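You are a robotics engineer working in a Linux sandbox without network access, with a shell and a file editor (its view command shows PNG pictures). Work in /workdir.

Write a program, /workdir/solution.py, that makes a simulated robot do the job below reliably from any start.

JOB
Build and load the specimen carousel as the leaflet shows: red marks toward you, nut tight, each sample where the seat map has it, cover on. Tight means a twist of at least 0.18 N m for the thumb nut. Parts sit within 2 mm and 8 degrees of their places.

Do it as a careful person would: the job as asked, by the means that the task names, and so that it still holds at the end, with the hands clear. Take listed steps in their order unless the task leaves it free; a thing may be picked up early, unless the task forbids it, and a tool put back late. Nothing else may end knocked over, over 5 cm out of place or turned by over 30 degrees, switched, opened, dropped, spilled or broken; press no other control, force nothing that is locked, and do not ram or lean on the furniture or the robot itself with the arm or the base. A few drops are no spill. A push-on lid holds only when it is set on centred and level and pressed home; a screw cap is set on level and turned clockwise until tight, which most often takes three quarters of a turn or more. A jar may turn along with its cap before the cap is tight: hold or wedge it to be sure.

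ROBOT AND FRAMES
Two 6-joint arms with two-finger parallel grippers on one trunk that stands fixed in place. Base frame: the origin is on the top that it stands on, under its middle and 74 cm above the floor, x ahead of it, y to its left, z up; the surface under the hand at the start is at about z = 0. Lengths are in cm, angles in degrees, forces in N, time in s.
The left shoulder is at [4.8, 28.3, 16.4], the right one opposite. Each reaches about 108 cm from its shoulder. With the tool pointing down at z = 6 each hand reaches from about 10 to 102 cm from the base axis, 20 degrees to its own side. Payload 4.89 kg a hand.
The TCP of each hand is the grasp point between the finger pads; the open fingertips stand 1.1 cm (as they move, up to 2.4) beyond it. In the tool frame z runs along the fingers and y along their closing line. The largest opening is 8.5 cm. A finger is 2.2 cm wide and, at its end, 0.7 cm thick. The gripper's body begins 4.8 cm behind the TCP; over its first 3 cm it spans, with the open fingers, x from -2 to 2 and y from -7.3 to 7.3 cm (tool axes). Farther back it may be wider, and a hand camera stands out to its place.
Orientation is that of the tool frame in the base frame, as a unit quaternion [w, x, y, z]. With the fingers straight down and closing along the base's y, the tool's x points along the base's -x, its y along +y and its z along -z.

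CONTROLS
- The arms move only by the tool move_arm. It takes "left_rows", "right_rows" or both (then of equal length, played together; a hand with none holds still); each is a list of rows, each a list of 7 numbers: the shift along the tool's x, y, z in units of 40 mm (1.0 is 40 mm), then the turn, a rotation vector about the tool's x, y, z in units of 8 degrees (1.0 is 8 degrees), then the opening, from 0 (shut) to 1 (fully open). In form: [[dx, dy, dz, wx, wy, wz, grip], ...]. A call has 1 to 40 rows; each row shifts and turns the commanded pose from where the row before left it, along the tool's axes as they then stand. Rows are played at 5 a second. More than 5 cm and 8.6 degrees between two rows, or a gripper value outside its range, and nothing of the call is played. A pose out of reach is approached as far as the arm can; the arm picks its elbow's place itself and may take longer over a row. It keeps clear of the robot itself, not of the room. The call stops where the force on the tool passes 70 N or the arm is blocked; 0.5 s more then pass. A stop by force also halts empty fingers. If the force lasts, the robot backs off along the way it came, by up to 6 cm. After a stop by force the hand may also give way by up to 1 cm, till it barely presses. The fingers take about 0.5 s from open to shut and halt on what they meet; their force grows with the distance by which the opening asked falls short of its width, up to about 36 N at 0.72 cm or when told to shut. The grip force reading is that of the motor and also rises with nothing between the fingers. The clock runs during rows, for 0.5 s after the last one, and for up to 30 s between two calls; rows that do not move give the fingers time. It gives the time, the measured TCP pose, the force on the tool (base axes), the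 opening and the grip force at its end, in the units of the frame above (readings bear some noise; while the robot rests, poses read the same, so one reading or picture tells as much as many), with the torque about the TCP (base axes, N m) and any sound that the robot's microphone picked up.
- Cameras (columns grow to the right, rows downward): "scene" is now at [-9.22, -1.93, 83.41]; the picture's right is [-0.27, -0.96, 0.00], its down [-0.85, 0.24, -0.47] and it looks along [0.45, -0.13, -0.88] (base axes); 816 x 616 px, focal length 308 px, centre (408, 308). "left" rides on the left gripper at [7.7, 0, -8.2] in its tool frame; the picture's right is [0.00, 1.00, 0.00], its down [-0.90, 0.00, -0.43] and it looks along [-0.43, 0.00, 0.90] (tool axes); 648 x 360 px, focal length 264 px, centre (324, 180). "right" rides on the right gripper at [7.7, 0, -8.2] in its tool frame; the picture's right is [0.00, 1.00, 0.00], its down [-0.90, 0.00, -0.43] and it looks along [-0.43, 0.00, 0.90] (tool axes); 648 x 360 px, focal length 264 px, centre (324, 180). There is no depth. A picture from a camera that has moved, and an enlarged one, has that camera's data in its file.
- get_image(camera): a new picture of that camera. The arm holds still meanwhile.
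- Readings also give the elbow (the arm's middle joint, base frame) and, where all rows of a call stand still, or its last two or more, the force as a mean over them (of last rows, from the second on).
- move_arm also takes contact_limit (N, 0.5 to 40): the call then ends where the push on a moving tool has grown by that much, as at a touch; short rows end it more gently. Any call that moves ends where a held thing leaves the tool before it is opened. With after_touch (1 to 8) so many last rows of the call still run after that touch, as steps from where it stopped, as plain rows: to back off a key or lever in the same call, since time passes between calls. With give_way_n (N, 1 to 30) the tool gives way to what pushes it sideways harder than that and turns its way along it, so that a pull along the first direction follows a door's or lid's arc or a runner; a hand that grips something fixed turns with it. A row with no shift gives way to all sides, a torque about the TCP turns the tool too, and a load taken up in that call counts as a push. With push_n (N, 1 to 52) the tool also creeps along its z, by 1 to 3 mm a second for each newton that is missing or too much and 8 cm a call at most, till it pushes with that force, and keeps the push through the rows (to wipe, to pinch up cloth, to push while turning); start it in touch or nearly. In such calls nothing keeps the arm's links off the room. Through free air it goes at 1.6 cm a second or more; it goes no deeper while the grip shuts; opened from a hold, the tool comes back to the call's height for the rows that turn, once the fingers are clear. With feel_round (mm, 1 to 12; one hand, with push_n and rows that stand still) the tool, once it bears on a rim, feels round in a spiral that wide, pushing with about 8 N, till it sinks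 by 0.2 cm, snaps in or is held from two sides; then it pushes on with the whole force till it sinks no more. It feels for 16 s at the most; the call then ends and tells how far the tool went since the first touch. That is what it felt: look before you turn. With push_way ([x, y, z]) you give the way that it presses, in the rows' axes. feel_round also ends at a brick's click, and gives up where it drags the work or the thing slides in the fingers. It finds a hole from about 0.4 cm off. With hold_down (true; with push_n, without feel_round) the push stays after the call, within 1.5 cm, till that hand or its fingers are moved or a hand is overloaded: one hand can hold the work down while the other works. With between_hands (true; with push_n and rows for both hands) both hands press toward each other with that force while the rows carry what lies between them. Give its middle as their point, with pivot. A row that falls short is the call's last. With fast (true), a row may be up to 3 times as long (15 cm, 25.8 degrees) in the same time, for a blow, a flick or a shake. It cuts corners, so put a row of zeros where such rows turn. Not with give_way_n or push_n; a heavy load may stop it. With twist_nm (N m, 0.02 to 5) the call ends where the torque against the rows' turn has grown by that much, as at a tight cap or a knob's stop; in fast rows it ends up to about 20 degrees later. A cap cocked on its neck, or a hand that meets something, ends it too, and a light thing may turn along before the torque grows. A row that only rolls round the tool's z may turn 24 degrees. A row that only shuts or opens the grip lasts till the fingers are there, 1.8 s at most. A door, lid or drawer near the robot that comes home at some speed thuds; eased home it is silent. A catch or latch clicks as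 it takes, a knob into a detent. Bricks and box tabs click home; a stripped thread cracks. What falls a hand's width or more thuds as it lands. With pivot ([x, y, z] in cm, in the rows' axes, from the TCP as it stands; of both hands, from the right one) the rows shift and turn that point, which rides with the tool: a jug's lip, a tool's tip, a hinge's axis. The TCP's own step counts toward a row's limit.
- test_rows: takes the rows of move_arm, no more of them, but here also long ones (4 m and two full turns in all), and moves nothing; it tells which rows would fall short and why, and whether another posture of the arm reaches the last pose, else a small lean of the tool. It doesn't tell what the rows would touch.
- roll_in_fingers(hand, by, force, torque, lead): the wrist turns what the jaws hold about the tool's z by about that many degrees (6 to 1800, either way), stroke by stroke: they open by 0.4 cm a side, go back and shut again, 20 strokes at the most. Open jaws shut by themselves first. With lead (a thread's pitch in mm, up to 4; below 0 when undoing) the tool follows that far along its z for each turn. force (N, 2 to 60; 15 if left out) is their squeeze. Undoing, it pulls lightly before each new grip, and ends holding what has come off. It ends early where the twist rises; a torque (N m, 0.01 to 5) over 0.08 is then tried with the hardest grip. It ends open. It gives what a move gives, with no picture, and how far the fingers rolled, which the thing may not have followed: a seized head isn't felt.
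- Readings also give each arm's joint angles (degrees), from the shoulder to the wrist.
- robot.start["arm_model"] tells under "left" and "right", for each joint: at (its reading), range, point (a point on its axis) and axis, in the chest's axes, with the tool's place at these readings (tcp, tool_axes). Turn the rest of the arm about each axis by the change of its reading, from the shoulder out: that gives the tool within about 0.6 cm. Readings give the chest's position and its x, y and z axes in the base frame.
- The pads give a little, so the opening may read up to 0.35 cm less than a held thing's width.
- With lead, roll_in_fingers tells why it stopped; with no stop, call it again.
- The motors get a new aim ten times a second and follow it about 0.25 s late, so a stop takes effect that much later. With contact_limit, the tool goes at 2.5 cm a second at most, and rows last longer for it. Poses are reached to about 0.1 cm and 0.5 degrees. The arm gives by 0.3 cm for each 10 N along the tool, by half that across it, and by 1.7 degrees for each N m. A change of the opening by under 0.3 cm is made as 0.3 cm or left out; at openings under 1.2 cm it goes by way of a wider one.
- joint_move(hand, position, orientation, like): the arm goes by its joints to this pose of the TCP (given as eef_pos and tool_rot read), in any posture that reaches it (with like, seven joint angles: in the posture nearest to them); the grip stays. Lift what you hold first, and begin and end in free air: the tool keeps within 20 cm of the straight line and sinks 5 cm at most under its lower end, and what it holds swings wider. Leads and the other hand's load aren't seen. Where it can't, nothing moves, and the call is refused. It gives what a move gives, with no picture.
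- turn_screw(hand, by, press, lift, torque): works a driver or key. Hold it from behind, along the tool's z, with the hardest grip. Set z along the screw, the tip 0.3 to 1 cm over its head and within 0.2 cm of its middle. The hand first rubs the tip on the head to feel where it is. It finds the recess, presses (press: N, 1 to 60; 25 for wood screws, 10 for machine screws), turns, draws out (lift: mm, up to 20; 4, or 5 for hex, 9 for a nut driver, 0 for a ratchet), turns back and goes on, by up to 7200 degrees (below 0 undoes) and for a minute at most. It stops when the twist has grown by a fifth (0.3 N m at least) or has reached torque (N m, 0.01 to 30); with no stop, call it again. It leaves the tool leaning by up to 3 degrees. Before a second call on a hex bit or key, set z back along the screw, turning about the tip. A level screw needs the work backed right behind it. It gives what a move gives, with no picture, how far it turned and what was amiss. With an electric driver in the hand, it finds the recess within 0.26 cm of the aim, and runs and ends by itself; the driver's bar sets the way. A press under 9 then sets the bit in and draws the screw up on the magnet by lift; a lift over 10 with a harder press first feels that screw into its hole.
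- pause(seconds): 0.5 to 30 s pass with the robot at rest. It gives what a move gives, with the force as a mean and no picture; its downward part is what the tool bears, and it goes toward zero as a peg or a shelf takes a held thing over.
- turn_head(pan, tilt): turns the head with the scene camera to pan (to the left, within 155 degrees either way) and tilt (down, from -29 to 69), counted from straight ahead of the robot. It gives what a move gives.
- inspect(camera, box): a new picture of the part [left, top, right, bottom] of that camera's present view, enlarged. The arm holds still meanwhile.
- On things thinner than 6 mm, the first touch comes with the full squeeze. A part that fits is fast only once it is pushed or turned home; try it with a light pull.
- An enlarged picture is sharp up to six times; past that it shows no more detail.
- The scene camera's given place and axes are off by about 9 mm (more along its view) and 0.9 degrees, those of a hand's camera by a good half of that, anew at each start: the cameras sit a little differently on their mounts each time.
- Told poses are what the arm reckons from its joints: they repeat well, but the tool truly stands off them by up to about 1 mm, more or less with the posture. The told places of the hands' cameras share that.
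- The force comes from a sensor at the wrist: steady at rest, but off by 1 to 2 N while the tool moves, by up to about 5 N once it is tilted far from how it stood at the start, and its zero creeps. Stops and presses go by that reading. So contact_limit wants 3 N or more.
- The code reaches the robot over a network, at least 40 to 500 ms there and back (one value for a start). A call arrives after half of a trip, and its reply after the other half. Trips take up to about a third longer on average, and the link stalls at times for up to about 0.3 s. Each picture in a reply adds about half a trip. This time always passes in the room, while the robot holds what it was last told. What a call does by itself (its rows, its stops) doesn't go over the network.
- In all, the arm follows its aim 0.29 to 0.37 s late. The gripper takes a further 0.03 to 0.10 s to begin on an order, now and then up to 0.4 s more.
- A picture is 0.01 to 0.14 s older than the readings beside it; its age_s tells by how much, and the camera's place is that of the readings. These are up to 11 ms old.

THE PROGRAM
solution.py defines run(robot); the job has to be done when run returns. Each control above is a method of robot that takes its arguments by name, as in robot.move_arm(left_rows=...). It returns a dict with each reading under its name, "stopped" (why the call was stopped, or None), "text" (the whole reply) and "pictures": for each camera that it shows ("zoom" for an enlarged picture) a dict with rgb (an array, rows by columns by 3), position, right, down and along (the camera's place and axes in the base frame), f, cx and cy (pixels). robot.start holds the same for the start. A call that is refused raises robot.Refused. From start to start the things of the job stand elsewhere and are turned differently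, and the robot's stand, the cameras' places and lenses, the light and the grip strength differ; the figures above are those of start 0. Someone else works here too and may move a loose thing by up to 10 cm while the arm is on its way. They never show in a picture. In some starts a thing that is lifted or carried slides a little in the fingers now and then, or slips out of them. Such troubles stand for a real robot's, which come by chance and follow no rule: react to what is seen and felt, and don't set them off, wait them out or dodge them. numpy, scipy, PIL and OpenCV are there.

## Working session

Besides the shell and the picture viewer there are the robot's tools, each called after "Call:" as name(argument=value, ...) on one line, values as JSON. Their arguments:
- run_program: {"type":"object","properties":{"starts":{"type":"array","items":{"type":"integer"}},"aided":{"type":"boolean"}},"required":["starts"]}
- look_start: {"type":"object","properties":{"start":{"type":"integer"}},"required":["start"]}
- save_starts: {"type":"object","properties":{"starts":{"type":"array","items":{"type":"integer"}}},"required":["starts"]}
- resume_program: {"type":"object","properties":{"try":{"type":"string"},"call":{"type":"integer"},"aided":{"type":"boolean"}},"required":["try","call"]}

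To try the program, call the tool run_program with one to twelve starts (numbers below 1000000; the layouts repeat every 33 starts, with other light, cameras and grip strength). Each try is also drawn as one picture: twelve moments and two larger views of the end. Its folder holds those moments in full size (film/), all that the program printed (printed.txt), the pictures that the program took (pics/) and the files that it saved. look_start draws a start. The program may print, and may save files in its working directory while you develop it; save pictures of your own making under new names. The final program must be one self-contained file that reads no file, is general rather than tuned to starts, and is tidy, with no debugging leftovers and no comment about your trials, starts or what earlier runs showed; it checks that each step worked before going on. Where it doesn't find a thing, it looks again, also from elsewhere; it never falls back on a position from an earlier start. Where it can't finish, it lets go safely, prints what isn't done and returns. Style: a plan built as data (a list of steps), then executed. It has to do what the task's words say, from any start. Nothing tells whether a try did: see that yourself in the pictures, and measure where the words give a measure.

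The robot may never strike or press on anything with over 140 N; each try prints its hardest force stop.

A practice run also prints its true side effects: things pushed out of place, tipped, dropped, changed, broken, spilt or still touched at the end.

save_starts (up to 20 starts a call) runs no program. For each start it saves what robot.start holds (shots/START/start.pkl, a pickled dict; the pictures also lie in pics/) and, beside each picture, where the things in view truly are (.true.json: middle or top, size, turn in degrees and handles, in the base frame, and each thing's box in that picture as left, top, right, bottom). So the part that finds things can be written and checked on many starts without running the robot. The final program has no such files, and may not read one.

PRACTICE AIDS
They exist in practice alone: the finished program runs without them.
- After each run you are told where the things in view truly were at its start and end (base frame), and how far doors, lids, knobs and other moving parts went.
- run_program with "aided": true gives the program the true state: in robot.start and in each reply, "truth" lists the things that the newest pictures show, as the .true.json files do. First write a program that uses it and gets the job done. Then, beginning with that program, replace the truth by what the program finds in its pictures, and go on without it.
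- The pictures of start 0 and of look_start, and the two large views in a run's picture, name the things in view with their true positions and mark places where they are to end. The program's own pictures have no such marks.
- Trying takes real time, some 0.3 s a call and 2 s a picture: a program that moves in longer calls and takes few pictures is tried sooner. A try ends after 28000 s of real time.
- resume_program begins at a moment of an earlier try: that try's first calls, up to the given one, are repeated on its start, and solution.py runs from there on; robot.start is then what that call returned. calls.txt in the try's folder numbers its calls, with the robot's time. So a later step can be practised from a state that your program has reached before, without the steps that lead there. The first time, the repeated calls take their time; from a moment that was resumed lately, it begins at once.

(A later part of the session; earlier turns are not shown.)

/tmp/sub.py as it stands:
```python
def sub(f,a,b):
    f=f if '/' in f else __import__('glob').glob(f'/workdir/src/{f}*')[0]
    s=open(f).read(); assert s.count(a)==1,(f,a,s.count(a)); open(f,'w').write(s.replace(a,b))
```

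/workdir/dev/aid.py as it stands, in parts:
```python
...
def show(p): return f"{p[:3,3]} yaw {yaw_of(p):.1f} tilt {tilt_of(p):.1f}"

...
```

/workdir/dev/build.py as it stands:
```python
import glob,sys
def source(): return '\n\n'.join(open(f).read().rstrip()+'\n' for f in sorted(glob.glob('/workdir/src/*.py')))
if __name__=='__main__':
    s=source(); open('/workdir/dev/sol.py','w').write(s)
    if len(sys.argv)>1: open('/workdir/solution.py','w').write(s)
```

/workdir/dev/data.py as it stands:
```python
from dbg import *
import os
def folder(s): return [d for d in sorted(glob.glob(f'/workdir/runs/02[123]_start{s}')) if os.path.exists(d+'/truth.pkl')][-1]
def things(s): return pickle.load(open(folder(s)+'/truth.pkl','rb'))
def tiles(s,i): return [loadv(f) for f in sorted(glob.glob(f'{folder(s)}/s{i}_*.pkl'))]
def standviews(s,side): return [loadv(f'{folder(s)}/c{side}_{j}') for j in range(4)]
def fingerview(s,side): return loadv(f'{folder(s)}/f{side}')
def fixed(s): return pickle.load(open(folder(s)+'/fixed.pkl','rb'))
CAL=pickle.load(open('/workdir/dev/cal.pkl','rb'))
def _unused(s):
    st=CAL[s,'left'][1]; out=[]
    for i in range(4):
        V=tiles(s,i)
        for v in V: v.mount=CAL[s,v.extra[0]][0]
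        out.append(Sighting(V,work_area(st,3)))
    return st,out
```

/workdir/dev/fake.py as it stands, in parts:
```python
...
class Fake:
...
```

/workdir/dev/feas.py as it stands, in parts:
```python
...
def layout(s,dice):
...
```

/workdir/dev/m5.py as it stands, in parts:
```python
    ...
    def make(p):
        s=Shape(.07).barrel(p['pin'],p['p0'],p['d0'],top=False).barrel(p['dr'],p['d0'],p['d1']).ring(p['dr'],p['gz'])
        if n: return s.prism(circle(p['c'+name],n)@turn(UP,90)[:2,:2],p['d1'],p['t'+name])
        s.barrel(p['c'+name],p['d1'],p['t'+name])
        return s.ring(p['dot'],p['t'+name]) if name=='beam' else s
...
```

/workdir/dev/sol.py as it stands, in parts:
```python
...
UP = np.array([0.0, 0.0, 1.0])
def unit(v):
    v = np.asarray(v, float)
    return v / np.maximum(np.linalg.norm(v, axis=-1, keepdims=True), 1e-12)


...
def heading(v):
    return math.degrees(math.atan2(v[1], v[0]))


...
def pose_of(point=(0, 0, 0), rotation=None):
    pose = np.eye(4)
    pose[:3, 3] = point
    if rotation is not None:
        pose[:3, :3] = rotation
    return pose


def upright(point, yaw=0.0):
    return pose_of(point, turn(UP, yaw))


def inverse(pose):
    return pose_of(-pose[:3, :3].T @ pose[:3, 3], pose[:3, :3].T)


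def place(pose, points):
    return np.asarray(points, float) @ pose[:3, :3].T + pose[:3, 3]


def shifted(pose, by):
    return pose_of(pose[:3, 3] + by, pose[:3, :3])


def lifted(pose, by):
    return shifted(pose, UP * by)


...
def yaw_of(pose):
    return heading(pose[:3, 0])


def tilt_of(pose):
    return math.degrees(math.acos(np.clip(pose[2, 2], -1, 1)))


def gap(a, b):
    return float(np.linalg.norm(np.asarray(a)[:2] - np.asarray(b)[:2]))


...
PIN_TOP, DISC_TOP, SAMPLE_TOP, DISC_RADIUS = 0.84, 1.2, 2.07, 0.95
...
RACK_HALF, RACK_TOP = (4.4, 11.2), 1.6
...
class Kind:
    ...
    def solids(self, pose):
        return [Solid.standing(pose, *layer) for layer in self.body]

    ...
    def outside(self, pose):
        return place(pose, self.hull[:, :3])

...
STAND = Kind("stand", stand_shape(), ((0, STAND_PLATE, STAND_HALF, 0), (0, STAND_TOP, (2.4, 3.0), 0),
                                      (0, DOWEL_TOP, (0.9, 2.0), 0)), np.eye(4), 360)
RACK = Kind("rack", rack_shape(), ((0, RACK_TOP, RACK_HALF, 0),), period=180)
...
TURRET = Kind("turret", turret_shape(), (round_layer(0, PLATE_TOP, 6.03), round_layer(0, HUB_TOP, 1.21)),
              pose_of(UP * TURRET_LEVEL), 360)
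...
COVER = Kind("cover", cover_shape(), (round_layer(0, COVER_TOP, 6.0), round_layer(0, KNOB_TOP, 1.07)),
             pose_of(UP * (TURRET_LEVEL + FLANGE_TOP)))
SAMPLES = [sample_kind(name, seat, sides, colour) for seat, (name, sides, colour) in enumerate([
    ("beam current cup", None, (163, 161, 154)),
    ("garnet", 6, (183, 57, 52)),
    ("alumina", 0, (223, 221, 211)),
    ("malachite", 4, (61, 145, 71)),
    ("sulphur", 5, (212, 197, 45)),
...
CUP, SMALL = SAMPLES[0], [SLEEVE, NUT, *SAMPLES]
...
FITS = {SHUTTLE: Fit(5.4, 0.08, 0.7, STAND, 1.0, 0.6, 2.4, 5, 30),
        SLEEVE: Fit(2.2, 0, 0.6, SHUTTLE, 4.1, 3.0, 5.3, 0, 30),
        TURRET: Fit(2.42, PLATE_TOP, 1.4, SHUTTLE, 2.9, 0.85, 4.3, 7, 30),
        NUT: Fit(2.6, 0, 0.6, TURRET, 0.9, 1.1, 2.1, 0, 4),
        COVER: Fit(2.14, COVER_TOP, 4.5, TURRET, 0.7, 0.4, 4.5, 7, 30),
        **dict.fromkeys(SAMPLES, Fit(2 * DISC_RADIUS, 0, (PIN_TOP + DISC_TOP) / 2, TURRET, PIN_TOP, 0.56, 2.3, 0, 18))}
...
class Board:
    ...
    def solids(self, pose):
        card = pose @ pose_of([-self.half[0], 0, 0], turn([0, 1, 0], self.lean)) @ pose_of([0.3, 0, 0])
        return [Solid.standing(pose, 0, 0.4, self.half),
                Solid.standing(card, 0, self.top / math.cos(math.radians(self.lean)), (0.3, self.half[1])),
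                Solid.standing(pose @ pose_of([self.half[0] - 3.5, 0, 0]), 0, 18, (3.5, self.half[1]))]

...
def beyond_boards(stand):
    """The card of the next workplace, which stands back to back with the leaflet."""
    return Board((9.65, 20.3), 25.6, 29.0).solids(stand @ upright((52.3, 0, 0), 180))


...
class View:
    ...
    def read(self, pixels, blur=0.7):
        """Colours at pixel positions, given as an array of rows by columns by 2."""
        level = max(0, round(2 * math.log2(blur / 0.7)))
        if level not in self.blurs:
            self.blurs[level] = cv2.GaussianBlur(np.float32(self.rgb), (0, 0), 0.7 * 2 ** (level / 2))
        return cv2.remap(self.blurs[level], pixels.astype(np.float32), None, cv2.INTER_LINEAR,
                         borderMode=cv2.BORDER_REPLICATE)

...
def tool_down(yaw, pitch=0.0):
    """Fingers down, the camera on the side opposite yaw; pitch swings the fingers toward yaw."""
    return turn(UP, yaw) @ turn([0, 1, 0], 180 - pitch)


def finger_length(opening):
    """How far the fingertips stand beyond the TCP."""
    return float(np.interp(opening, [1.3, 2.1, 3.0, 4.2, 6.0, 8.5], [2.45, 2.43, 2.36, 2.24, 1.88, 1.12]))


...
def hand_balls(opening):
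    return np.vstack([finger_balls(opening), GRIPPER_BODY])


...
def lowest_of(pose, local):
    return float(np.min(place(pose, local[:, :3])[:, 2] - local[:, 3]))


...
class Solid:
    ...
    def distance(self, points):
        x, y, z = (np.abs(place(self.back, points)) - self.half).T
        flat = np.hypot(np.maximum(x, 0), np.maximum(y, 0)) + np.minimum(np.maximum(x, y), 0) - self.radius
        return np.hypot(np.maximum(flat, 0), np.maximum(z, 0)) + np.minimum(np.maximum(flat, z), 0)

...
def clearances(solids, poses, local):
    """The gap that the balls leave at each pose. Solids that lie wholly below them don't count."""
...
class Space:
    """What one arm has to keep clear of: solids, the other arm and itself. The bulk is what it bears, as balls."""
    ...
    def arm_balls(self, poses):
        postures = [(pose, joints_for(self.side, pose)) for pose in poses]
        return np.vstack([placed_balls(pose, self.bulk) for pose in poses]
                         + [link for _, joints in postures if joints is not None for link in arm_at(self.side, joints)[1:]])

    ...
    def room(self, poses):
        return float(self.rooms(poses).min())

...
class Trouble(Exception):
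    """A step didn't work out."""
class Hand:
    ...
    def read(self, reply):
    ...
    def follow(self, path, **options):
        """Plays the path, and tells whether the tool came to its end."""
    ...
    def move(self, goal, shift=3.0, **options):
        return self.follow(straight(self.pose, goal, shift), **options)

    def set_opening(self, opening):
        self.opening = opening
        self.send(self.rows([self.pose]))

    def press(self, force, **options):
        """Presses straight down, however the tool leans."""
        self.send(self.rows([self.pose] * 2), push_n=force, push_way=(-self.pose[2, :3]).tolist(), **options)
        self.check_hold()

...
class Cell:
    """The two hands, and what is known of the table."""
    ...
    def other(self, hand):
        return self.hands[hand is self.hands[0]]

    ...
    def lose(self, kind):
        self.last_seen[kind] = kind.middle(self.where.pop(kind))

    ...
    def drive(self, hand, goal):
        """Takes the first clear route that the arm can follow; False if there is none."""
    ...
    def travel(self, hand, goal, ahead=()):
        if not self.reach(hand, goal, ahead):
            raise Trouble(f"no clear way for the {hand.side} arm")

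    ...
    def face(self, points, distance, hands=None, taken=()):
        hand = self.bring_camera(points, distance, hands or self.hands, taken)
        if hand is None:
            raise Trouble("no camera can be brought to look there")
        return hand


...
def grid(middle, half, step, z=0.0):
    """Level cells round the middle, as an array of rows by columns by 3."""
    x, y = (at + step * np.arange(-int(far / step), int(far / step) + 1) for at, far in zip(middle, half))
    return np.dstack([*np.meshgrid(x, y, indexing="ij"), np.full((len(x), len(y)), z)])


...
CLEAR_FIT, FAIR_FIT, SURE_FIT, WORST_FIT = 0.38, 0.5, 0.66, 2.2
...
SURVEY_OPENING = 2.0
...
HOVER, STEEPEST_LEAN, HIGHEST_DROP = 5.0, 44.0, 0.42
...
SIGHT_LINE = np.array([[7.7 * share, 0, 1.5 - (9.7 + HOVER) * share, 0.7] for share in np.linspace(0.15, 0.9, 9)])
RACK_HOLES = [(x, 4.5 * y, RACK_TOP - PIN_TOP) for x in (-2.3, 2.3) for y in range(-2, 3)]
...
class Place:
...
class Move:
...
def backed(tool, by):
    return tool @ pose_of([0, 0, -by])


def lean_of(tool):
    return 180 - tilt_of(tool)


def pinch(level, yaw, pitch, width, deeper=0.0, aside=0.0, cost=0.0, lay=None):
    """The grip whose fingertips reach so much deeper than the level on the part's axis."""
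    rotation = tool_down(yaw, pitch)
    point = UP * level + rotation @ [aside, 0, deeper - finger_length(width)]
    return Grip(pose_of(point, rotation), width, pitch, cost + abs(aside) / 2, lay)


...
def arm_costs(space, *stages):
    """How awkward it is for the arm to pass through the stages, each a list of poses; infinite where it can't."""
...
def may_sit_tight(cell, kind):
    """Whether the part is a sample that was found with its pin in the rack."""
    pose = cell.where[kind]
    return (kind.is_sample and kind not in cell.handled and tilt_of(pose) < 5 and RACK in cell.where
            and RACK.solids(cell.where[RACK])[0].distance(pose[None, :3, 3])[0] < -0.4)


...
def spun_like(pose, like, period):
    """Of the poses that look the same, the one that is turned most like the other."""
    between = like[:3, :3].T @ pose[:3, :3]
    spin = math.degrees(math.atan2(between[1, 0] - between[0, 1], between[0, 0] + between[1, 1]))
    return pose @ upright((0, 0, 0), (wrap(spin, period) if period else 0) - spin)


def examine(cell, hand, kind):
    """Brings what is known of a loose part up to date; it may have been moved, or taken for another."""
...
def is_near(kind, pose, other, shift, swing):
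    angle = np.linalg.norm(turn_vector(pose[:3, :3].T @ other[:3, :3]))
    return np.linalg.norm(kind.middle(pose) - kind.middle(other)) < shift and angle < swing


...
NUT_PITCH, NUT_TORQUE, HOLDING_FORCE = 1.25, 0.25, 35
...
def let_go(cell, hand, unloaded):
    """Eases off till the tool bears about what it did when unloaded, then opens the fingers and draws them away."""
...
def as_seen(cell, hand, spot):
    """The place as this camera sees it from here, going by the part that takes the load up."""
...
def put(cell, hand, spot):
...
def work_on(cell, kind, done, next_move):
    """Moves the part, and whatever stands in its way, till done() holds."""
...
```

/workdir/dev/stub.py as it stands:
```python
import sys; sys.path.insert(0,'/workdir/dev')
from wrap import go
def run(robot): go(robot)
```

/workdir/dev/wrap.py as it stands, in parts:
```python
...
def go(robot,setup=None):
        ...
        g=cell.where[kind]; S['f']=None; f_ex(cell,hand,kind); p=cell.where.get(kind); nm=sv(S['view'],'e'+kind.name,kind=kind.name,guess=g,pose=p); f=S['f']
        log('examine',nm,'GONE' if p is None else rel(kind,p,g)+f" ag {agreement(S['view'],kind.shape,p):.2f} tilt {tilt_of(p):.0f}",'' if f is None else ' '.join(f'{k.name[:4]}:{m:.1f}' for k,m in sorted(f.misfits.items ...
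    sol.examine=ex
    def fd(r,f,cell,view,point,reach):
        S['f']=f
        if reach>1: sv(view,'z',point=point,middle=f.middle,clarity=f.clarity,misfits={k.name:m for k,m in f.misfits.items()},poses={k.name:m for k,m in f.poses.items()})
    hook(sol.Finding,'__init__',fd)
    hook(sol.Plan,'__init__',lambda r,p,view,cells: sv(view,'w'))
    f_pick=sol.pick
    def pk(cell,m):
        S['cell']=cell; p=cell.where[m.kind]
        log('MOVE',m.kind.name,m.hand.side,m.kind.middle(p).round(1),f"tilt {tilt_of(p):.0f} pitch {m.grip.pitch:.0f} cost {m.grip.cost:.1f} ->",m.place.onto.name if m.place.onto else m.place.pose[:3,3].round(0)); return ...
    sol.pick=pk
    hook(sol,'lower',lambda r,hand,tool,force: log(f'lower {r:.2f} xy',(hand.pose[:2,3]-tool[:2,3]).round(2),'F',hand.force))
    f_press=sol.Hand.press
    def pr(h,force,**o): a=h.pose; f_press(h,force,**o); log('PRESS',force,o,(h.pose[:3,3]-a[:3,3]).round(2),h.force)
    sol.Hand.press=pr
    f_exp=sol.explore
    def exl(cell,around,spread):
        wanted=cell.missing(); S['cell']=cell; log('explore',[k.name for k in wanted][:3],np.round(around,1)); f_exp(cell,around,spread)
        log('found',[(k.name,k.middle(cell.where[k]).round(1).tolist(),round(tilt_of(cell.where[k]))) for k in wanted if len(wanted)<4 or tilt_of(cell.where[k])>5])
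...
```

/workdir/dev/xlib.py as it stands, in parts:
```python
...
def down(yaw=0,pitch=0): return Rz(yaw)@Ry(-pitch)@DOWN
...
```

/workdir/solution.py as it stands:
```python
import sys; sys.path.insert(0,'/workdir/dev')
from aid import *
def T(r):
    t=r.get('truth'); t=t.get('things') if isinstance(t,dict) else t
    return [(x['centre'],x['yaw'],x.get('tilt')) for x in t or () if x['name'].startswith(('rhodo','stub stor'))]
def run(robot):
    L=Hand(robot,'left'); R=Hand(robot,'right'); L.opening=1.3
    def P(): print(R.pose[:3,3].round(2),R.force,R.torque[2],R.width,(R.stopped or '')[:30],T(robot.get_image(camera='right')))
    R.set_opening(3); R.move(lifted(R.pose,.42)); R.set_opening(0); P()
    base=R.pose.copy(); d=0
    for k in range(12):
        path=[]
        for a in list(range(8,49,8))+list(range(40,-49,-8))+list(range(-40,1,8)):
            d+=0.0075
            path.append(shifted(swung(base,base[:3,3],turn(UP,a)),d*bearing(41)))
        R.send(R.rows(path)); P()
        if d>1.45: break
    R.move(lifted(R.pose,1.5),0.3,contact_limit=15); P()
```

```bash
cd /workdir && cat src/00*.py src/45*.py && grep -n "^def \|^class " src/10*.py src/20*.py src/40*.py && sed -n '/^class Kind/,$p' src/20*.py
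```

```text
"""Builds and loads the specimen carousel."""

import copy
import math
from contextlib import contextmanager, nullcontext, suppress
from dataclasses import dataclass
from functools import cache, cached_property
from itertools import compress, islice, product, takewhile, zip_longest

import cv2
import numpy as np
from scipy.optimize import least_squares, linear_sum_assignment
from scipy.spatial.distance import cdist
from scipy.spatial.transform import Rotation
# ---------------------------------------------------------------- routes
# A path is a list of tool poses, one row apart.

CRUISING_LEVELS = (6, 8.5, 11, 14, 19, 25, 31, 39, 47)
UPPER_ARM_MARGINS = [0.7] * 3 + [-0.6] * 5 + [0.7] * 5    # its tube is slimmer than its ends


def paced(leg, shift=4.4, swing=7.8):
    """The poses along leg(0..1), a row apart and gentle at both ends."""
    marks = np.linspace(0, 1, 17)
    fine = [leg(mark) for mark in marks]
    effort = np.cumsum([0] + [
        max(np.linalg.norm(b[:3, 3] - a[:3, 3]) / shift, np.linalg.norm(turn_vector(a[:3, :3].T @ b[:3, :3])) / swing)
        for a, b in zip(fine, fine[1:])])
    if effort[-1] < 1e-3:
        return []
    shares = np.ones(math.ceil(effort[-1]) + 1)
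    shares[[0, -1]] = 0.5
    return [leg(mark) for mark in np.interp(np.cumsum(shares) / shares.sum() * effort[-1], effort, marks)]


def straight(start, end, shift=4.4, swing=7.8):
    way, turning = end[:3, 3] - start[:3, 3], turn_vector(end[:3, :3] @ start[:3, :3].T)
    return paced(lambda t: pose_of(start[:3, 3] + t * way, turn(turning, t) @ start[:3, :3]), shift, swing)


def sweep(side, start, end):
    """The path along which every joint turns evenly, or None."""
    first, last = joints_for(side, start), joints_for(side, end)
    if first is None or last is None:
        return None
    return paced(lambda t: arm_at(side, first + t * (last - first))[0])


class Space:
    """What one arm has to keep clear of: solids, the other arm and itself. The bulk is what it bears, as balls."""

    def __init__(self, side, bulk, solids, other):
        self.side, self.bulk, self.solids, self.other = side, bulk, solids, other

    def arm_balls(self, poses):
        postures = [(pose, joints_for(self.side, pose)) for pose in poses]
        return np.vstack([placed_balls(pose, self.bulk) for pose in poses]
                         + [link for _, joints in postures if joints is not None for link in arm_at(self.side, joints)[1:]])

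    def rooms(self, poses):
        """The smallest gap that each pose leaves; the links need more of it than the hand."""
        spheres, least = [], np.full(len(poses), -np.inf)
        for index, pose in enumerate(poses):
            joints = joints_for(self.side, pose)
            if joints is not None:
                _, upper, fore, wrist = arm_at(self.side, joints)
                hand = placed_balls(pose, self.bulk)
                spheres.append(np.vstack([hand, grown(upper[8:], UPPER_ARM_MARGINS), grown(np.vstack([fore, wrist]), 0.7)]))
                hand = grown(hand, np.where(hand[:, 3] > 0, 0, -1.7))
                least[index] = min(ball_gap(upper, np.vstack([wrist[4:], hand])) - 2.2, ball_gap(fore, hand) - 2.2,
                                   ball_gap(self.other, np.vstack([upper, fore, wrist, hand])) - 2.5,
                                   np.inf if slack_of(joints).min() > 0 else 0.0)
        if spheres:
            reached = np.isfinite(least)
            gaps = solid_gaps(self.solids, np.vstack(spheres)).reshape(len(spheres), -1)
            least[reached] = np.minimum(least[reached], gaps.min(1))
        return least

    def room(self, poses):
        return float(self.rooms(poses).min())

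    def routes(self, start, goal):
        """Paths from start to goal that keep clear, the simplest first. They may be tight only near their ends."""
        ends = [(start[:3, 3], self.room([start]) - 0.15), (goal[:3, 3], max(0.0, self.room([goal])) - 0.15)]

        def clear(path):
            return path is not None and all(
                room >= min(1.5, *(least + 0.25 * gap(pose[:3, 3], point) for point, least in ends))
                for pose, room in zip(path, self.rooms(path)))

        outs, ins = self.exits(start, clear), self.exits(goal, clear)
        for stops in self.detours(outs, ins, clear) if outs and ins else ():
            legs = [sweep(self.side, a, b) for a, b in zip(stops, stops[1:])]
            yield sum([straight(start, stops[0]), *legs, straight(stops[-1], goal)], [])

    def exits(self, pose, clear):
        """Poses at the cruising levels that are in straight reach: upward if possible, else aslant."""
        rises = np.maximum(0, np.subtract(CRUISING_LEVELS, lowest_of(pose, self.bulk)))
        for way in (UP, -pose[:3, 2], *(UP + 0.6 * bearing(angle) for angle in range(0, 360, 45))):
            found = list(takewhile(lambda end: clear(straight(pose, end)),
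                                   (shifted(pose, way * rise / way[2]) for rise in rises)))
            if found:
                return found
        return []

    def detours(self, outs, ins, clear):
        """Stops that are clear sweeps apart: first on one level, then by way of random postures."""
        for first, last in zip_longest(outs, ins):
            stops = outs[-1] if first is None else first, ins[-1] if last is None else last
            if clear(sweep(self.side, *stops)):
                yield stops
        dice, trees = np.random.default_rng(1), [[[pose] for pose in outs], [[pose] for pose in ins]]
        first, last = (joints_for(self.side, poses[0]) for poses in (outs, ins))
        for _ in range(200 if first is not None and last is not None else 0):
            via = first + dice.uniform() * (last - first) + dice.normal(0, [25, 0, 0, 0, 0, 40])
            via[1:3] = dice.uniform(-35, 40), dice.uniform(35, 120)
            via[3:5] = via[1] + via[2], 90
            pose, linked = arm_at(self.side, via)[0], []
            for tree in trees if clear([pose]) and lowest_of(pose, self.bulk) > 12 else ():
                branch = min(tree, key=lambda stops: dice.uniform(1, 2) * np.linalg.norm(stops[-1] - pose))
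                if clear(sweep(self.side, branch[-1], pose)):
                    tree.append(branch + [pose])
                    linked.append(tree[-1])
            if len(linked) == 2:
                yield linked[0] + linked[1][-2::-1]
src/10_geom.py:7:def unit(v):
src/10_geom.py:12:def wrap(angle, period=360.0):
src/10_geom.py:16:def heading(v):
src/10_geom.py:20:def bearing(angle):
src/10_geom.py:24:def turn(axis, angle=1.0):
src/10_geom.py:29:def turn_vector(rotation):
src/10_geom.py:33:def pose_of(point=(0, 0, 0), rotation=None):
src/10_geom.py:41:def upright(point, yaw=0.0):
src/10_geom.py:45:def inverse(pose):
src/10_geom.py:49:def place(pose, points):
src/10_geom.py:53:def shifted(pose, by):
src/10_geom.py:57:def lifted(pose, by):
src/10_geom.py:61:def swung(pose, about, rotation):
src/10_geom.py:66:def spun(pose, period):
src/10_geom.py:70:def yaw_of(pose):
src/10_geom.py:74:def tilt_of(pose):
src/10_geom.py:78:def gap(a, b):
src/10_geom.py:82:def circle(radius, count, at=(0, 0)):
src/10_geom.py:87:def rectangle(half_x, half_y, at=(0, 0)):
src/10_geom.py:91:def segment_gaps(points, start, ends):
src/10_geom.py:99:class Convex:
src/10_geom.py:127:class Shape:
src/20_shapes.py:15:def stand_shape():
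src/20_shapes.py:25:def rack_shape():
src/20_shapes.py:33:def shuttle_shape():
src/20_shapes.py:42:def turret_shape():
src/20_shapes.py:51:def turret_marks():
src/20_shapes.py:60:def sleeve_shape():
src/20_shapes.py:65:def nut_shape():
src/20_shapes.py:71:def cover_shape():
src/20_shapes.py:77:def sample_shape(sides):
src/20_shapes.py:88:class Kind:
src/20_shapes.py:139:def round_layer(low, high, radius):
src/20_shapes.py:143:def sample_kind(name, seat, sides, colour):
src/20_shapes.py:181:class Fit:
src/20_shapes.py:203:class Board:
src/20_shapes.py:227:def beyond_boards(stand):
src/40_arm.py:15:def tool_down(yaw, pitch=0.0):
src/40_arm.py:20:def finger_length(opening):
src/40_arm.py:25:def joints_for(side, pose):
src/40_arm.py:49:def slack_of(joints):
src/40_arm.py:53:def balls(start, end, radius, count):
src/40_arm.py:57:def arm_at(side, joints):
src/40_arm.py:84:def finger_balls(opening):
src/40_arm.py:94:def hand_balls(opening):
src/40_arm.py:98:def placed_balls(pose, local):
src/40_arm.py:102:def grown(spheres, by):
src/40_arm.py:106:def lowest_of(pose, local):
src/40_arm.py:110:def ball_gap(one, other):
src/40_arm.py:114:class Solid:
src/40_arm.py:137:def solid_gaps(solids, spheres):
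src/40_arm.py:142:def clearances(solids, poses, local):
class Kind:
    """A kind of thing: its edges, the room it takes up, and where it belongs on the stand."""
    name: str
    shape: Shape
    body: tuple                # layers of (low, high, half sizes, radius)
    seat: np.ndarray = None    # its final pose in the stand's frame
    period: float = 0.0        # the turn after which it looks the same; 0 for a round thing
    colour: tuple = None       # of a small thing; a sample's is that of its crystal
    tilts: tuple = (0,)        # at which it can come to rest

    @property
    def height(self):
        return self.body[-1][1]

    @property
    def radius(self):
        return max(math.hypot(*half) + radius for _, _, half, radius in self.body)

    @property
    def is_sample(self):
        return self in SAMPLES

    def middle(self, pose):
        return place(pose, UP * self.height / 2)

    def solids(self, pose):
        return [Solid.standing(pose, *layer) for layer in self.body]

    def laid(self, rotation, middle, floor):
        """The pose that is turned so and rests on the floor, with its middle over that point."""
        pose = pose_of(middle - rotation @ UP * self.height / 2, rotation)
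        return lifted(pose, floor - self.outside(pose)[:, 2].min())

    def outside(self, pose):
        return place(pose, self.hull[:, :3])

    @cached_property
    def rests(self):
        """For each tilt at which it can rest, the rotations in which it may lie so."""
        spins = np.arange(0, self.period or 1, 15 if self.is_sample else 3)
        return [[turn(bearing(side), tilt) @ turn(UP, spin) for side in range(0, 360 if tilt % 180 else 1, 18)
                 for spin in spins] for tilt in self.tilts]

    @cached_property
    def hull(self):
        """Points on its outside, as balls with no radius."""
        rims = [(circle(radius, 12) if radius else rectangle(*half), z)
                for low, high, half, radius in self.body for z in (low, high)]
        return np.vstack([np.c_[rim, np.full(len(rim), z), np.zeros(len(rim))] for rim, z in rims])


def round_layer(low, high, radius):
    return low, high, (0, 0), radius


def sample_kind(name, seat, sides, colour):
    spot = SEAT_CIRCLE * bearing(180 + 36 * (seat - 1)) + UP * (TURRET_LEVEL + PLATE_TOP - PIN_TOP)
    body = (round_layer(0, PIN_TOP, 0.16), round_layer(PIN_TOP, DISC_TOP, DISC_RADIUS),
            round_layer(DISC_TOP, SAMPLE_TOP, 0.8))
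    return Kind(name, sample_shape(sides), body, pose_of(spot), 360 / sides if sides else 0.0, colour, (0, 41, 106, 180))


TURRET_LEVEL = STAND_TOP + SHUTTLE_TOP + SLEEVE_TOP
STAND = Kind("stand", stand_shape(), ((0, STAND_PLATE, STAND_HALF, 0), (0, STAND_TOP, (2.4, 3.0), 0),
                                      (0, DOWEL_TOP, (0.9, 2.0), 0)), np.eye(4), 360)
RACK = Kind("rack", rack_shape(), ((0, RACK_TOP, RACK_HALF, 0),), period=180)
SHUTTLE = Kind("shuttle", shuttle_shape(), ((0, SHUTTLE_TOP, (2.3, 2.7), 0), (0, 3.8, (2.0, 0.3), 0),
                                            round_layer(0, POST_TOP, 0.4)), pose_of(UP * STAND_TOP), 360)
SLEEVE = Kind("sleeve", sleeve_shape(), (round_layer(0, SLEEVE_TOP, 1.1),), pose_of(UP * (STAND_TOP + SHUTTLE_TOP)),
              colour=(198, 162, 49), tilts=(0, 90))
TURRET = Kind("turret", turret_shape(), (round_layer(0, PLATE_TOP, 6.03), round_layer(0, HUB_TOP, 1.21)),
              pose_of(UP * TURRET_LEVEL), 360)
NUT = Kind("thumb nut", nut_shape(), (round_layer(0, NUT_TOP, 1.33),), pose_of(UP * (TURRET_LEVEL + HUB_TOP)),
           colour=(68, 66, 63), tilts=(0, 90, 180))
COVER = Kind("cover", cover_shape(), (round_layer(0, COVER_TOP, 6.0), round_layer(0, KNOB_TOP, 1.07)),
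             pose_of(UP * (TURRET_LEVEL + FLANGE_TOP)))
SAMPLES = [sample_kind(name, seat, sides, colour) for seat, (name, sides, colour) in enumerate([
    ("beam current cup", None, (163, 161, 154)),
    ("garnet", 6, (183, 57, 52)),
    ("alumina", 0, (223, 221, 211)),
    ("malachite", 4, (61, 145, 71)),
    ("sulphur", 5, (212, 197, 45)),
    ("graphite", 0, (53, 50, 47)),
    ("rhodonite", 4, (219, 144, 172)),
    ("azurite", 5, (60, 95, 189)),
    ("carnelian", 4, (220, 115, 40)),
    ("fluorite", 6, (113, 61, 157)),
], 1)]
CUP, SMALL = SAMPLES[0], [SLEEVE, NUT, *SAMPLES]
PARTS = [SHUTTLE, SLEEVE, TURRET, NUT, *SAMPLES, COVER]


@dataclass
class Fit:
    """How a part is held and how it goes on."""
    width: float     # between the fingers
    lowest: float    # the level on the part that the fingertips stay above
    level: float     # where it is pinched when it lies on its side
    onto: Kind       # the part whose picture tells where the seat is
    entry: float     # the height above the seat at which it may first touch
    engaged: float   # the height below which it has gone in
    above: float     # the height from which the hand looks at the seat
    aside: float     # how far the hand draws its load out of the way for that
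    lean: float      # how far the tool may lean as it goes on


FITS = {SHUTTLE: Fit(5.4, 0.08, 0.7, STAND, 1.0, 0.6, 2.4, 5, 30),
        SLEEVE: Fit(2.2, 0, 0.6, SHUTTLE, 4.1, 3.0, 5.3, 0, 30),
        TURRET: Fit(2.42, PLATE_TOP, 1.4, SHUTTLE, 2.9, 0.85, 4.3, 7, 30),
        NUT: Fit(2.6, 0, 0.6, TURRET, 0.9, 1.1, 2.1, 0, 4),
        COVER: Fit(2.14, COVER_TOP, 4.5, TURRET, 0.7, 0.4, 4.5, 7, 30),
        **dict.fromkeys(SAMPLES, Fit(2 * DISC_RADIUS, 0, (PIN_TOP + DISC_TOP) / 2, TURRET, PIN_TOP, 0.56, 2.3, 0, 18))}


@dataclass(eq=False)
class Board:
    """A card that leans back over its foot plate."""
    half: tuple
    top: float
    lean: float

    def solids(self, pose):
        card = pose @ pose_of([-self.half[0], 0, 0], turn([0, 1, 0], self.lean)) @ pose_of([0.3, 0, 0])
        return [Solid.standing(pose, 0, 0.4, self.half),
                Solid.standing(card, 0, self.top / math.cos(math.radians(self.lean)), (0.3, self.half[1])),
                Solid.standing(pose @ pose_of([self.half[0] - 3.5, 0, 0]), 0, 18, (3.5, self.half[1]))]

    def rim(self, inset):
        """Points that far inside the card's foot and sides."""
        depth, width = self.half
        foot = [[inset - depth, y, 0] for y in np.linspace(2 - width, width - 2, 16)]
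        slope = math.tan(math.radians(self.lean))
        return np.array(foot + [[z * slope - depth, side * (width - inset), z] for z in CARD_LEVELS for side in (-1, 1)])


CARD_LEVELS = (3, 6, 9, 12, 15, 18, 21, 24)
BOARDS = LEAFLET, SEAT_MAP = Board((9.65, 21.0), 26.6, 29.0), Board((8.2, 12.0), 25.7, 26.5)


def beyond_boards(stand):
    """The card of the next workplace, which stands back to back with the leaflet."""
    return Board((9.65, 20.3), 25.6, 29.0).solids(stand @ upright((52.3, 0, 0), 180))
```

```bash
cd /workdir/dev && cat sub.py && cat > /tmp/e1.py <<'E'
import sys; sys.path.insert(0,'/workdir/dev')
from sub import sub
import re,glob
def cut(f,a,b,new):
    p=glob.glob(f'/workdir/src/{f}*')[0]; s=open(p).read(); i=s.index(a); j=s.index(b,i) if b else len(s); open(p,'w').write(s[:i]+new+s[j:])
sub('80','''            if may_sit_tight(cell, kind) and (hand.side == "left") != (pose[1, 3] > cell.where[RACK][1, 3]):
                totals += 2
''','')
cut('80','def may_sit_tight','def would_be_covered','''def nearest_hole(cell, kind):
    return min(place(cell.where[RACK], RACK_HOLES), key=lambda hole: gap(hole, cell.where[kind][:3, 3]))


def is_jammed(cell, kind):
    """Whether the sample was found with its pin in the rack, but beside the holes."""
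    pose = cell.where[kind]
    return (kind not in cell.handled and tilt_of(pose) < 5 and gap(nearest_hole(cell, kind), pose[:3, 3]) > 0.8
            and RACK.solids(cell.where[RACK])[0].distance(pose[None, :3, 3])[0] < -0.4)


def wriggling(tool, way):
    """The poses of a tool that twists to and fro while it goes the way."""
    shares = np.linspace(0, 1, len(WRIGGLE))
    return [shifted(tool @ upright((0, 0, 0), roll), share * way) for roll, share in zip(WRIGGLE, shares)]


def bearings_on_rack(cell, hand, tools):
    """Poses in which the other hand can hold the rack down while this one takes up the poses given; the surest first."""
    helper, rack = cell.other(hand), cell.where[RACK]
    points = place(rack, grid((0, 0), np.subtract(RACK_HALF, 1.2), 1.0, RACK_TOP + 0.3).reshape(-1, 3))
    turns = [pose_of(rotation=tool_down(yaw, pitch)) for yaw in range(0, 360, 30) for pitch in (-36, -24, 24, 36)]
    turns = [backed(turned, finger_length(SURVEY_OPENING)) for turned in turns]
    turns = [lifted(turned, -lowest_of(turned, hand_balls(SURVEY_OPENING))) for turned in turns]
    busy = cell.space(hand, hand_balls(3)).arm_balls([*tools, backed(tools[0], HOVER)])
    space = Space(helper.side, hand_balls(SURVEY_OPENING), cell.solids([RACK]), busy)
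    for point in sorted(points, key=lambda point: gap(point, rack[:3, 3]) + gap(point, tools[0][:3, 3])):
        if gap(point, tools[0][:3, 3]) > 6:
            poses = np.array([shifted(turned, point) for turned in turns])
            costs = arm_costs(space, poses, backed(poses, 4))
            if np.isfinite(costs.min()):
                yield poses[costs.argmin()]


def swept(tool, way):
    return wriggling(tool, 0 * way)[::5] + wriggling(shifted(tool, way), 0 * way)[::5]


def move_to_loosen(cell, kind):
    """A grip on the jammed sample's crystal with room to twist it, and room for the other hand; None if there is none."""
    pose = cell.where[kind]
    way = (nearest_hole(cell, kind) - pose[:3, 3]) * [1, 1, 0]
    hands = cell.hands[::-1] if pose[1, 3] > cell.where[RACK][1, 3] else cell.hands
    for hand, slant, side in product(hands, (0, 20, -20, 40, -40), (-90, 90)):
        grip = pinch(DISC_TOP + 0.07, heading(way) - yaw_of(pose) + side + slant, 0, 1.4)
        grip.spare, tools = 1.4, swept(pose @ grip.tool, way)
        if (cell.space(hand, hand_balls(2), [kind], parked=True).room(tools) > 0.3
                and next(bearings_on_rack(cell, hand, tools), None) is not None):
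            return Move(hand, kind, grip, Place(shifted(pose, way), RACK_TOP, RACK))
    return None


''')
sub('80','RACK_HOLES = [','WRIGGLE = [*range(0, 40, 8), *range(40, -40, -8), *range(-40, 1, 8)]\nRACK_HOLES = [')
cut('85','NUT_PITCH, NUT_TORQUE','def grasp','''NUT_PITCH, NUT_TORQUE, HOLDING_FORCE = 1.25, 0.25, 35
ARM_GIVE = np.array([0.015, 0.015, 0.03])    # cm for each N


def approach(cell, move):
    """Brings the open fingers over the part and gives its pose; None if it lies otherwise than planned."""
    hand, kind, grip = move.hand, move.kind, move.grip
    planned = cell.where[kind]
    hand.opening = grip.width + grip.spare
    ahead = [planned @ grip.tool, move.place.pose @ grip.tool]
    hidden = clearances(cell.solids([kind]), ahead[:1], SIGHT_LINE)[0] < -0.3 or cell.setbacks % 3 == 2
    if hidden:
        cell.face(kind.outside(planned), 17 + kind.radius, [hand])
    else:
        cell.travel(hand, backed(ahead[0], HOVER), ahead)
    examine(cell, hand, kind)
    if kind not in cell.where:
        raise Trouble(f"the {kind.name} isn't where it was")
    seen = spun_like(cell.where[kind], planned, kind.period if move.place.onto or kind not in SMALL else 0)
    if not is_near(kind, seen, planned, 0.5, 7 if tilt_of(planned) < 20 else 14):
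        return None
    if hidden:
        cell.travel(hand, backed(seen @ grip.tool, HOVER), ahead)
    hand.move(backed(seen @ grip.tool, HOVER - 1))
    return seen


''')
cut('85','def grasp','    tool = pose @ grip.tool\n    shallow','''def shut_on(cell, move, pose):
    """Goes down on the part from just above and shuts the fingers on it."""
    hand, kind, grip = move.hand, move.kind, move.grip
''')
cut('85','    hand.held, hand.hold = kind, inverse(hand.pose) @ pose','def lower','''

def pick(cell, move, pose):
    hand, kind = move.hand, move.kind
    shut_on(cell, move, pose)
    hand.held, hand.hold = kind, inverse(hand.pose) @ pose
    del cell.where[kind]
    on_carousel = gap(hand.pose[:3, 3], cell.where[STAND][:3, 3]) < 2
    if not hand.move(lifted(hand.pose, FITS[kind].above if on_carousel else 1.8), 0.5, contact_limit=30):
        let_go(cell, hand, hand.force[2])
        raise Trouble(f"the {kind.name} didn't come up with the hand")
    cell.handled.add(kind)


''')
sub('85','''def set_down(cell, hand):''','''def carry(cell, move, pose):
    pick(cell, move, pose)
    put(cell, move.hand, move.place)


def wriggle_free(hand, way, unloaded):
    """Twists what the fingers hold and urges it along the way with about 8 N; tells whether a light pull has lifted it."""
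    centred = hand.pose[:3, :3]
    for _ in range(round(12 + 15 * np.linalg.norm(way))):
        if hand.move(lifted(hand.pose, 0.6), 0.3, contact_limit=8):
            return hand.width > 0.7
        excess = hand.force - unloaded + 8 * unit(way) - 2 * UP
        hand.move(pose_of(hand.pose[:3, 3] + ARM_GIVE * excess, centred))
        hand.follow(wriggling(hand.pose, 0.12 * unit(way)))
    return False


def loosen(cell, move, pose):
    """Works a jammed sample into the nearest hole while the other hand holds the rack down."""
    hand, kind, helper = move.hand, move.kind, cell.other(move.hand)
    way = (as_seen(cell, hand, move.place).pose - pose)[:3, 3] * [1, 1, 0]
    helper.opening = SURVEY_OPENING
    bearings = islice(bearings_on_rack(cell, hand, swept(pose @ move.grip.tool, way)), 5)
    hold = next((hold for hold in bearings if cell.drive(helper, backed(hold, 4))), None)
    if hold is None:
        raise Trouble("the other hand can't get at the rack")
    helper.move(hold)
    helper.press(HOLDING_FORCE, hold_down=True)
    try:
        unloaded = hand.force
        shut_on(cell, move, pose)
        if wriggle_free(hand, way, unloaded):
            cell.handled.add(kind)
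            hand.move(lifted(hand.pose, -0.5), 0.3, contact_limit=5)
    finally:
        hand.set_opening(move.grip.width + move.grip.spare)
        hand.move(backed(hand.pose, HOVER), 1.5)
        helper.move(backed(helper.pose, HOVER), 1.0)
        cell.lose(RACK)
        cell.lose(kind)


def set_down(cell, hand):''')
sub('85','''def work_on(cell, kind, done, next_move):''','''def work_on(cell, kind, done, next_move, make=carry):''')
sub('85','''        elif pick(cell, move):
            put(cell, move.hand, move.place)''','''        elif (pose := approach(cell, move)) is not None:
            make(cell, move, pose)''')
sub('85','ease = 0.03 * (hand.force[2] - unloaded - 2)','ease = ARM_GIVE[2] * (hand.force[2] - unloaded - 2)')
sub('90','''    """Moves the samples that stand in the rack to other holes, while there is room for both hands."""
    for kind in SAMPLES:
        work_on(cell, kind, lambda: not may_sit_tight(cell, kind), move_aside)''','''    """Frees the samples that are jammed in the rack, while there is still room for both hands."""
    for kind in SAMPLES:
        work_on(cell, kind, lambda: not is_jammed(cell, kind), move_to_loosen, loosen)''')
sub('90','"loosen the samples in the rack"','"loosen jammed samples"')
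sub('00','from contextlib import contextmanager, nullcontext, suppress','from contextlib import suppress')
# thresholds by kind
sub('70','CLEAR_FIT, FAIR_FIT, SURE_FIT, WORST_FIT = 0.38, 0.5, 0.66, 2.2','FAIR_FIT, SURE_FIT, WORST_FIT = 0.5, 0.66, 2.2')
sub('70','''def is_flat(pose):''','''def least_fit(kind):
    """The share of its edges that a picture has to show. Many of the turret's and the cover's are faint."""
    return {COVER: 0.38, TURRET: 0.38, STAND: 0.38}.get(kind, FAIR_FIT)


def is_flat(pose):''')
sub('70','poses[best]) > CLEAR_FIT:','poses[best]) > least_fit(best):')
sub('85','> (FAIR_FIT if kind in SMALL else CLEAR_FIT)','> least_fit(kind)')
sub('85','< CLEAR_FIT + 0.05','< least_fit(kind) + 0.05')
E
python3 /tmp/e1.py && sed -i "s/f_pick=sol.pick/f_pick=sol.approach/; s/sol.pick=pk/sol.approach=pk/" wrap.py && python3 build.py && grep -n "CLEAR_FIT\|may_sit" ../src/* *.py | grep -v "^sol.py"; cat /tmp/t3.py; cat feas.py; cd ..; grep -h "measure v[0-9]*_m\(rack\|shuttle\|stand\|turret\)" runs/03[2-4]*/log.txt | awk '{k=$3; sub(/v[0-9]*_/,"",k); print k,$NF}' | sort -k1,1 -k2,2n | awk '{if(c[$1]++<6) print}' | tr '\n' ';'
```

```text
def sub(f,a,b):
    f=f if '/' in f else __import__('glob').glob(f'/workdir/src/{f}*')[0]
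    s=open(f).read(); assert s.count(a)==1,(f,a,s.count(a)); open(f,'w').write(s.replace(a,b))
import sys; sys.path.insert(0,'/workdir/dev'); sys.argv=sys.argv[:1]
from feas import *
for s in (1,4,28,30,32):
    R=Fake(s); C=Cell(R); C.where=layout(s,np.random.default_rng(s)); C.unknown=beyond_boards(C.where[STAND])
    for h in C.hands: h.opening=2; h.move(lifted(h.pose,max(1,40-h.pose[2,3])))
    for k in SAMPLES:
        if may_sit_tight(C,k):
            m=move_aside(C,k); h=m.hand; tool=C.where[k]@m.grip.tool; h.opening=m.grip.width+m.grip.spare
            C.travel(h,backed(tool,HOVER),[tool]); h.move(backed(tool,4)); t=time.time(); o=C.other(h)
            for p in islice(bearings_on_rack(C,h,tool),2):
                inv=inverse(C.where[RACK])
                print(s,k.name,h.side,place(inv,tool[:3,3]).round(1),'helper',place(inv@p,UP*2.43).round(1),round(lean_of(p)),round(time.time()-t,1),C.drive(o,backed(p,4)))
"""offline: plans the whole job on the truth of each layout with a kinematic robot"""
from data import *
from fake import Fake
import sol,time
Fake.get_image=lambda s,camera:{'pictures':{camera:next(v for k,v in s.start['pictures'].items() if k!='scene')}}
TILTED={}
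def layout(s,dice):
    W={}; st=CAL[s,'left'][1]; W[STAND]=st
    for n,t in things(s).items():
        k=kind_of(t); yaw=t['yaw']+90
        if k is None:
            if gap(t['centre'],st[:3,3])<50: 
                b=LEAFLET if t['name']=='leaflet' else SEAT_MAP; y=yaw_of(st)+wrap(yaw-yaw_of(st),180); W[b]=upright([*t['centre'][:2],0],y)
            continue
        if t['tilt']<5: W[k]=upright([*t['centre'][:2],t['foot_top_z'][0]],yaw)
        else: W[k]=k.laid(turn(bearing(dice.uniform(0,360)),t['tilt'])@turn(UP,dice.uniform(0,360)),np.array(t['centre'],float),0)
    for k in SAMPLES:
        for n in range(50):
            if tilt_of(W[k])<5 or solid_gaps([so for o in W if o is not k for so in o.solids(W[o])],placed_balls(W[k],k.hull)).min()>-.05: break
            W[k]=swung(W[k],k.middle(W[k]),turn(UP,dice.uniform(0,360)))
    return W
def do(C,m,log):
    if m is None: raise Trouble("no way")
    h,k,g,sp=m.hand,m.kind,m.grip,m.place; tool=C.where[k]@g.tool; h.opening=g.width+g.spare; r0=h.robot.rows; o0=C.other(h).pose
    C.travel(h,backed(tool,HOVER),[tool,sp.pose@g.tool]); h.move(tool); h.held,h.hold=k,inverse(g.tool); p=C.where.pop(k); h.opening=g.width; h.move(lifted(h.pose,1.5))
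    put=sp.pose@g.tool; pickle.dump((lookout(k,sp,put),put),open("/tmp/goal.pkl","wb")); C.travel(h,lookout(k,sp,put),[put]); h.move(put); h.held=None; C.where[k]=sp.pose; h.move(backed(h.pose,3))
    if sp.onto is None and k.is_sample: C.where[k]=k.laid(turn(unit(np.cross(UP,sp.pose[:3,2])),(41 if tilt_of(sp.pose)<60 else 107)-tilt_of(sp.pose))@sp.pose[:3,:3],k.middle(sp.pose),0)
    if sp.onto not in (None,RACK): C.mounted.append(k)
    odd=sp.onto in (None,RACK) or g.pitch or abs(g.cost)>0
    log.append(f"{k.name[:4]}{h.side[0].upper()}"+(f"[t{tilt_of(p):.0f} p{g.pitch:.0f} c{g.cost:.1f}>{sp.onto.name[:4] if sp.onto else 'tab'}]" if odd else '')+('*' if C.other(h).pose is not o0 and gap(C.other(h).pose[:3,3],o0[:3,3])>1 else ''))
for a in sys.argv[1:]:
    s=int(a); t0=time.process_time(); R=Fake(s%33); C=Cell(R); C.where=layout(s%33,np.random.default_rng(s)); C.unknown=beyond_boards(C.where[STAND]); log=[]
    try:
        for h in C.hands: h.opening=2; h.move(lifted(h.pose,max(1,40-h.pose[2,3])))
        for k in PARTS[3:]:
            for n in range(5):
                if not would_be_covered(C,k): break
                do(C,move_aside(C,k),log)
        for k in PARTS:
            for n in range(7):
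                if k in C.mounted: break
                do(C,move_toward_seat(C,k),log)
            else: raise Trouble('loop '+k.name)
        withdraw(C)
    except Trouble as e: dump_state(C,f"/tmp/feas_{s}.pkl"); log.append(f'TROUBLE {e} {k.name} {k.middle(C.where[k]).round(1) if k in C.where else ""}')
    print(s,f'cpu {time.process_time()-t0:.0f} rows {R.rows}',' '.join(log),flush=True)
mrack 0.67;mrack 0.70;mrack 0.72;mrack 0.72;mrack 0.72;mrack 0.73;mshuttle 0.78;mshuttle 0.78;mshuttle 0.78;mshuttle 0.78;mshuttle 0.79;mshuttle 0.80;mstand 0.75;mstand 0.75;mstand 0.76;mstand 0.79;mstand 0.79;mstand 0.79;mturret NONE;mturret 0.48;mturret 0.51;mturret 0.56;mturret 0.57;mturret 0.57;
```

```bash
cd /workdir/dev && export OMP_NUM_THREADS=1 OPENBLAS_NUM_THREADS=1 && python3 - <<'E'
from sub import sub
sub('70','{COVER: 0.38, TURRET: 0.38, STAND: 0.38}','{COVER: 0.38, TURRET: 0.41}')
E
python3 build.py && cat > /tmp/t3.py <<'E'
import sys; sys.path.insert(0,'/workdir/dev'); sys.argv=sys.argv[:1]
from feas import *
for s in (1,4,28,30,32):
    R=Fake(s); C=Cell(R); C.where=layout(s,np.random.default_rng(s)); C.unknown=beyond_boards(C.where[STAND])
    for h in C.hands: h.opening=2; h.move(lifted(h.pose,max(1,40-h.pose[2,3])))
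    for k in SAMPLES:
        if RACK.solids(C.where[RACK])[0].distance(C.where[k][None,:3,3])[0]<0: print(s,k.name,gap(nearest_hole(C,k),C.where[k][:3,3]))
        if is_jammed(C,k):
            t=time.time(); m=move_to_loosen(C,k); print(time.time()-t); h=m.hand; tool=C.where[k]@m.grip.tool; h.opening=m.grip.width+m.grip.spare
            way=(m.place.pose-C.where[k])[:3,3]; print(way,tool[:3,1])
            C.travel(h,backed(tool,HOVER),[tool]); h.move(backed(tool,4)); t=time.time(); o=C.other(h)
            for p in islice(bearings_on_rack(C,h,swept(tool,way)),2):
                inv=inverse(C.where[RACK])
                print(s,k.name,h.side,place(inv,tool[:3,3]).round(1),'helper',place(inv@p,UP*2.43).round(1),round(lean_of(p)),round(time.time()-t,1),C.drive(o,backed(p,4)))
E
python3 /tmp/t3.py
```

```text
1 sulphur 2.7147276644386236
1.7968459129333496
[ 1.978 -1.859  0.   ] [-0.729  0.685  0.   ]
1 sulphur right [ 0.4 -2.6  4.6] helper [2.  6.  2.5] 36 1.8 True
1 sulphur right [ 0.4 -2.6  4.6] helper [3.  6.  2.5] 36 2.3 True
4 beam current cup 0.0
28 sulphur 0.027046503927107602
30 sulphur 0.07257544702502326
32 rhodonite 1.4136236159610103
2.4001100063323975
[1.068 0.927 0.   ] [0.755 0.655 0.   ]
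32 rhodonite right [-3.3 -5.5  4.6] helper [3.  2.  2.5] 36 2.4 True
32 rhodonite right [-3.3 -5.5  4.6] helper [2.  3.  2.5] 36 2.5 True
```

```bash
cd /workdir && cp dev/stub.py solution.py
```

```text
(no output)
```

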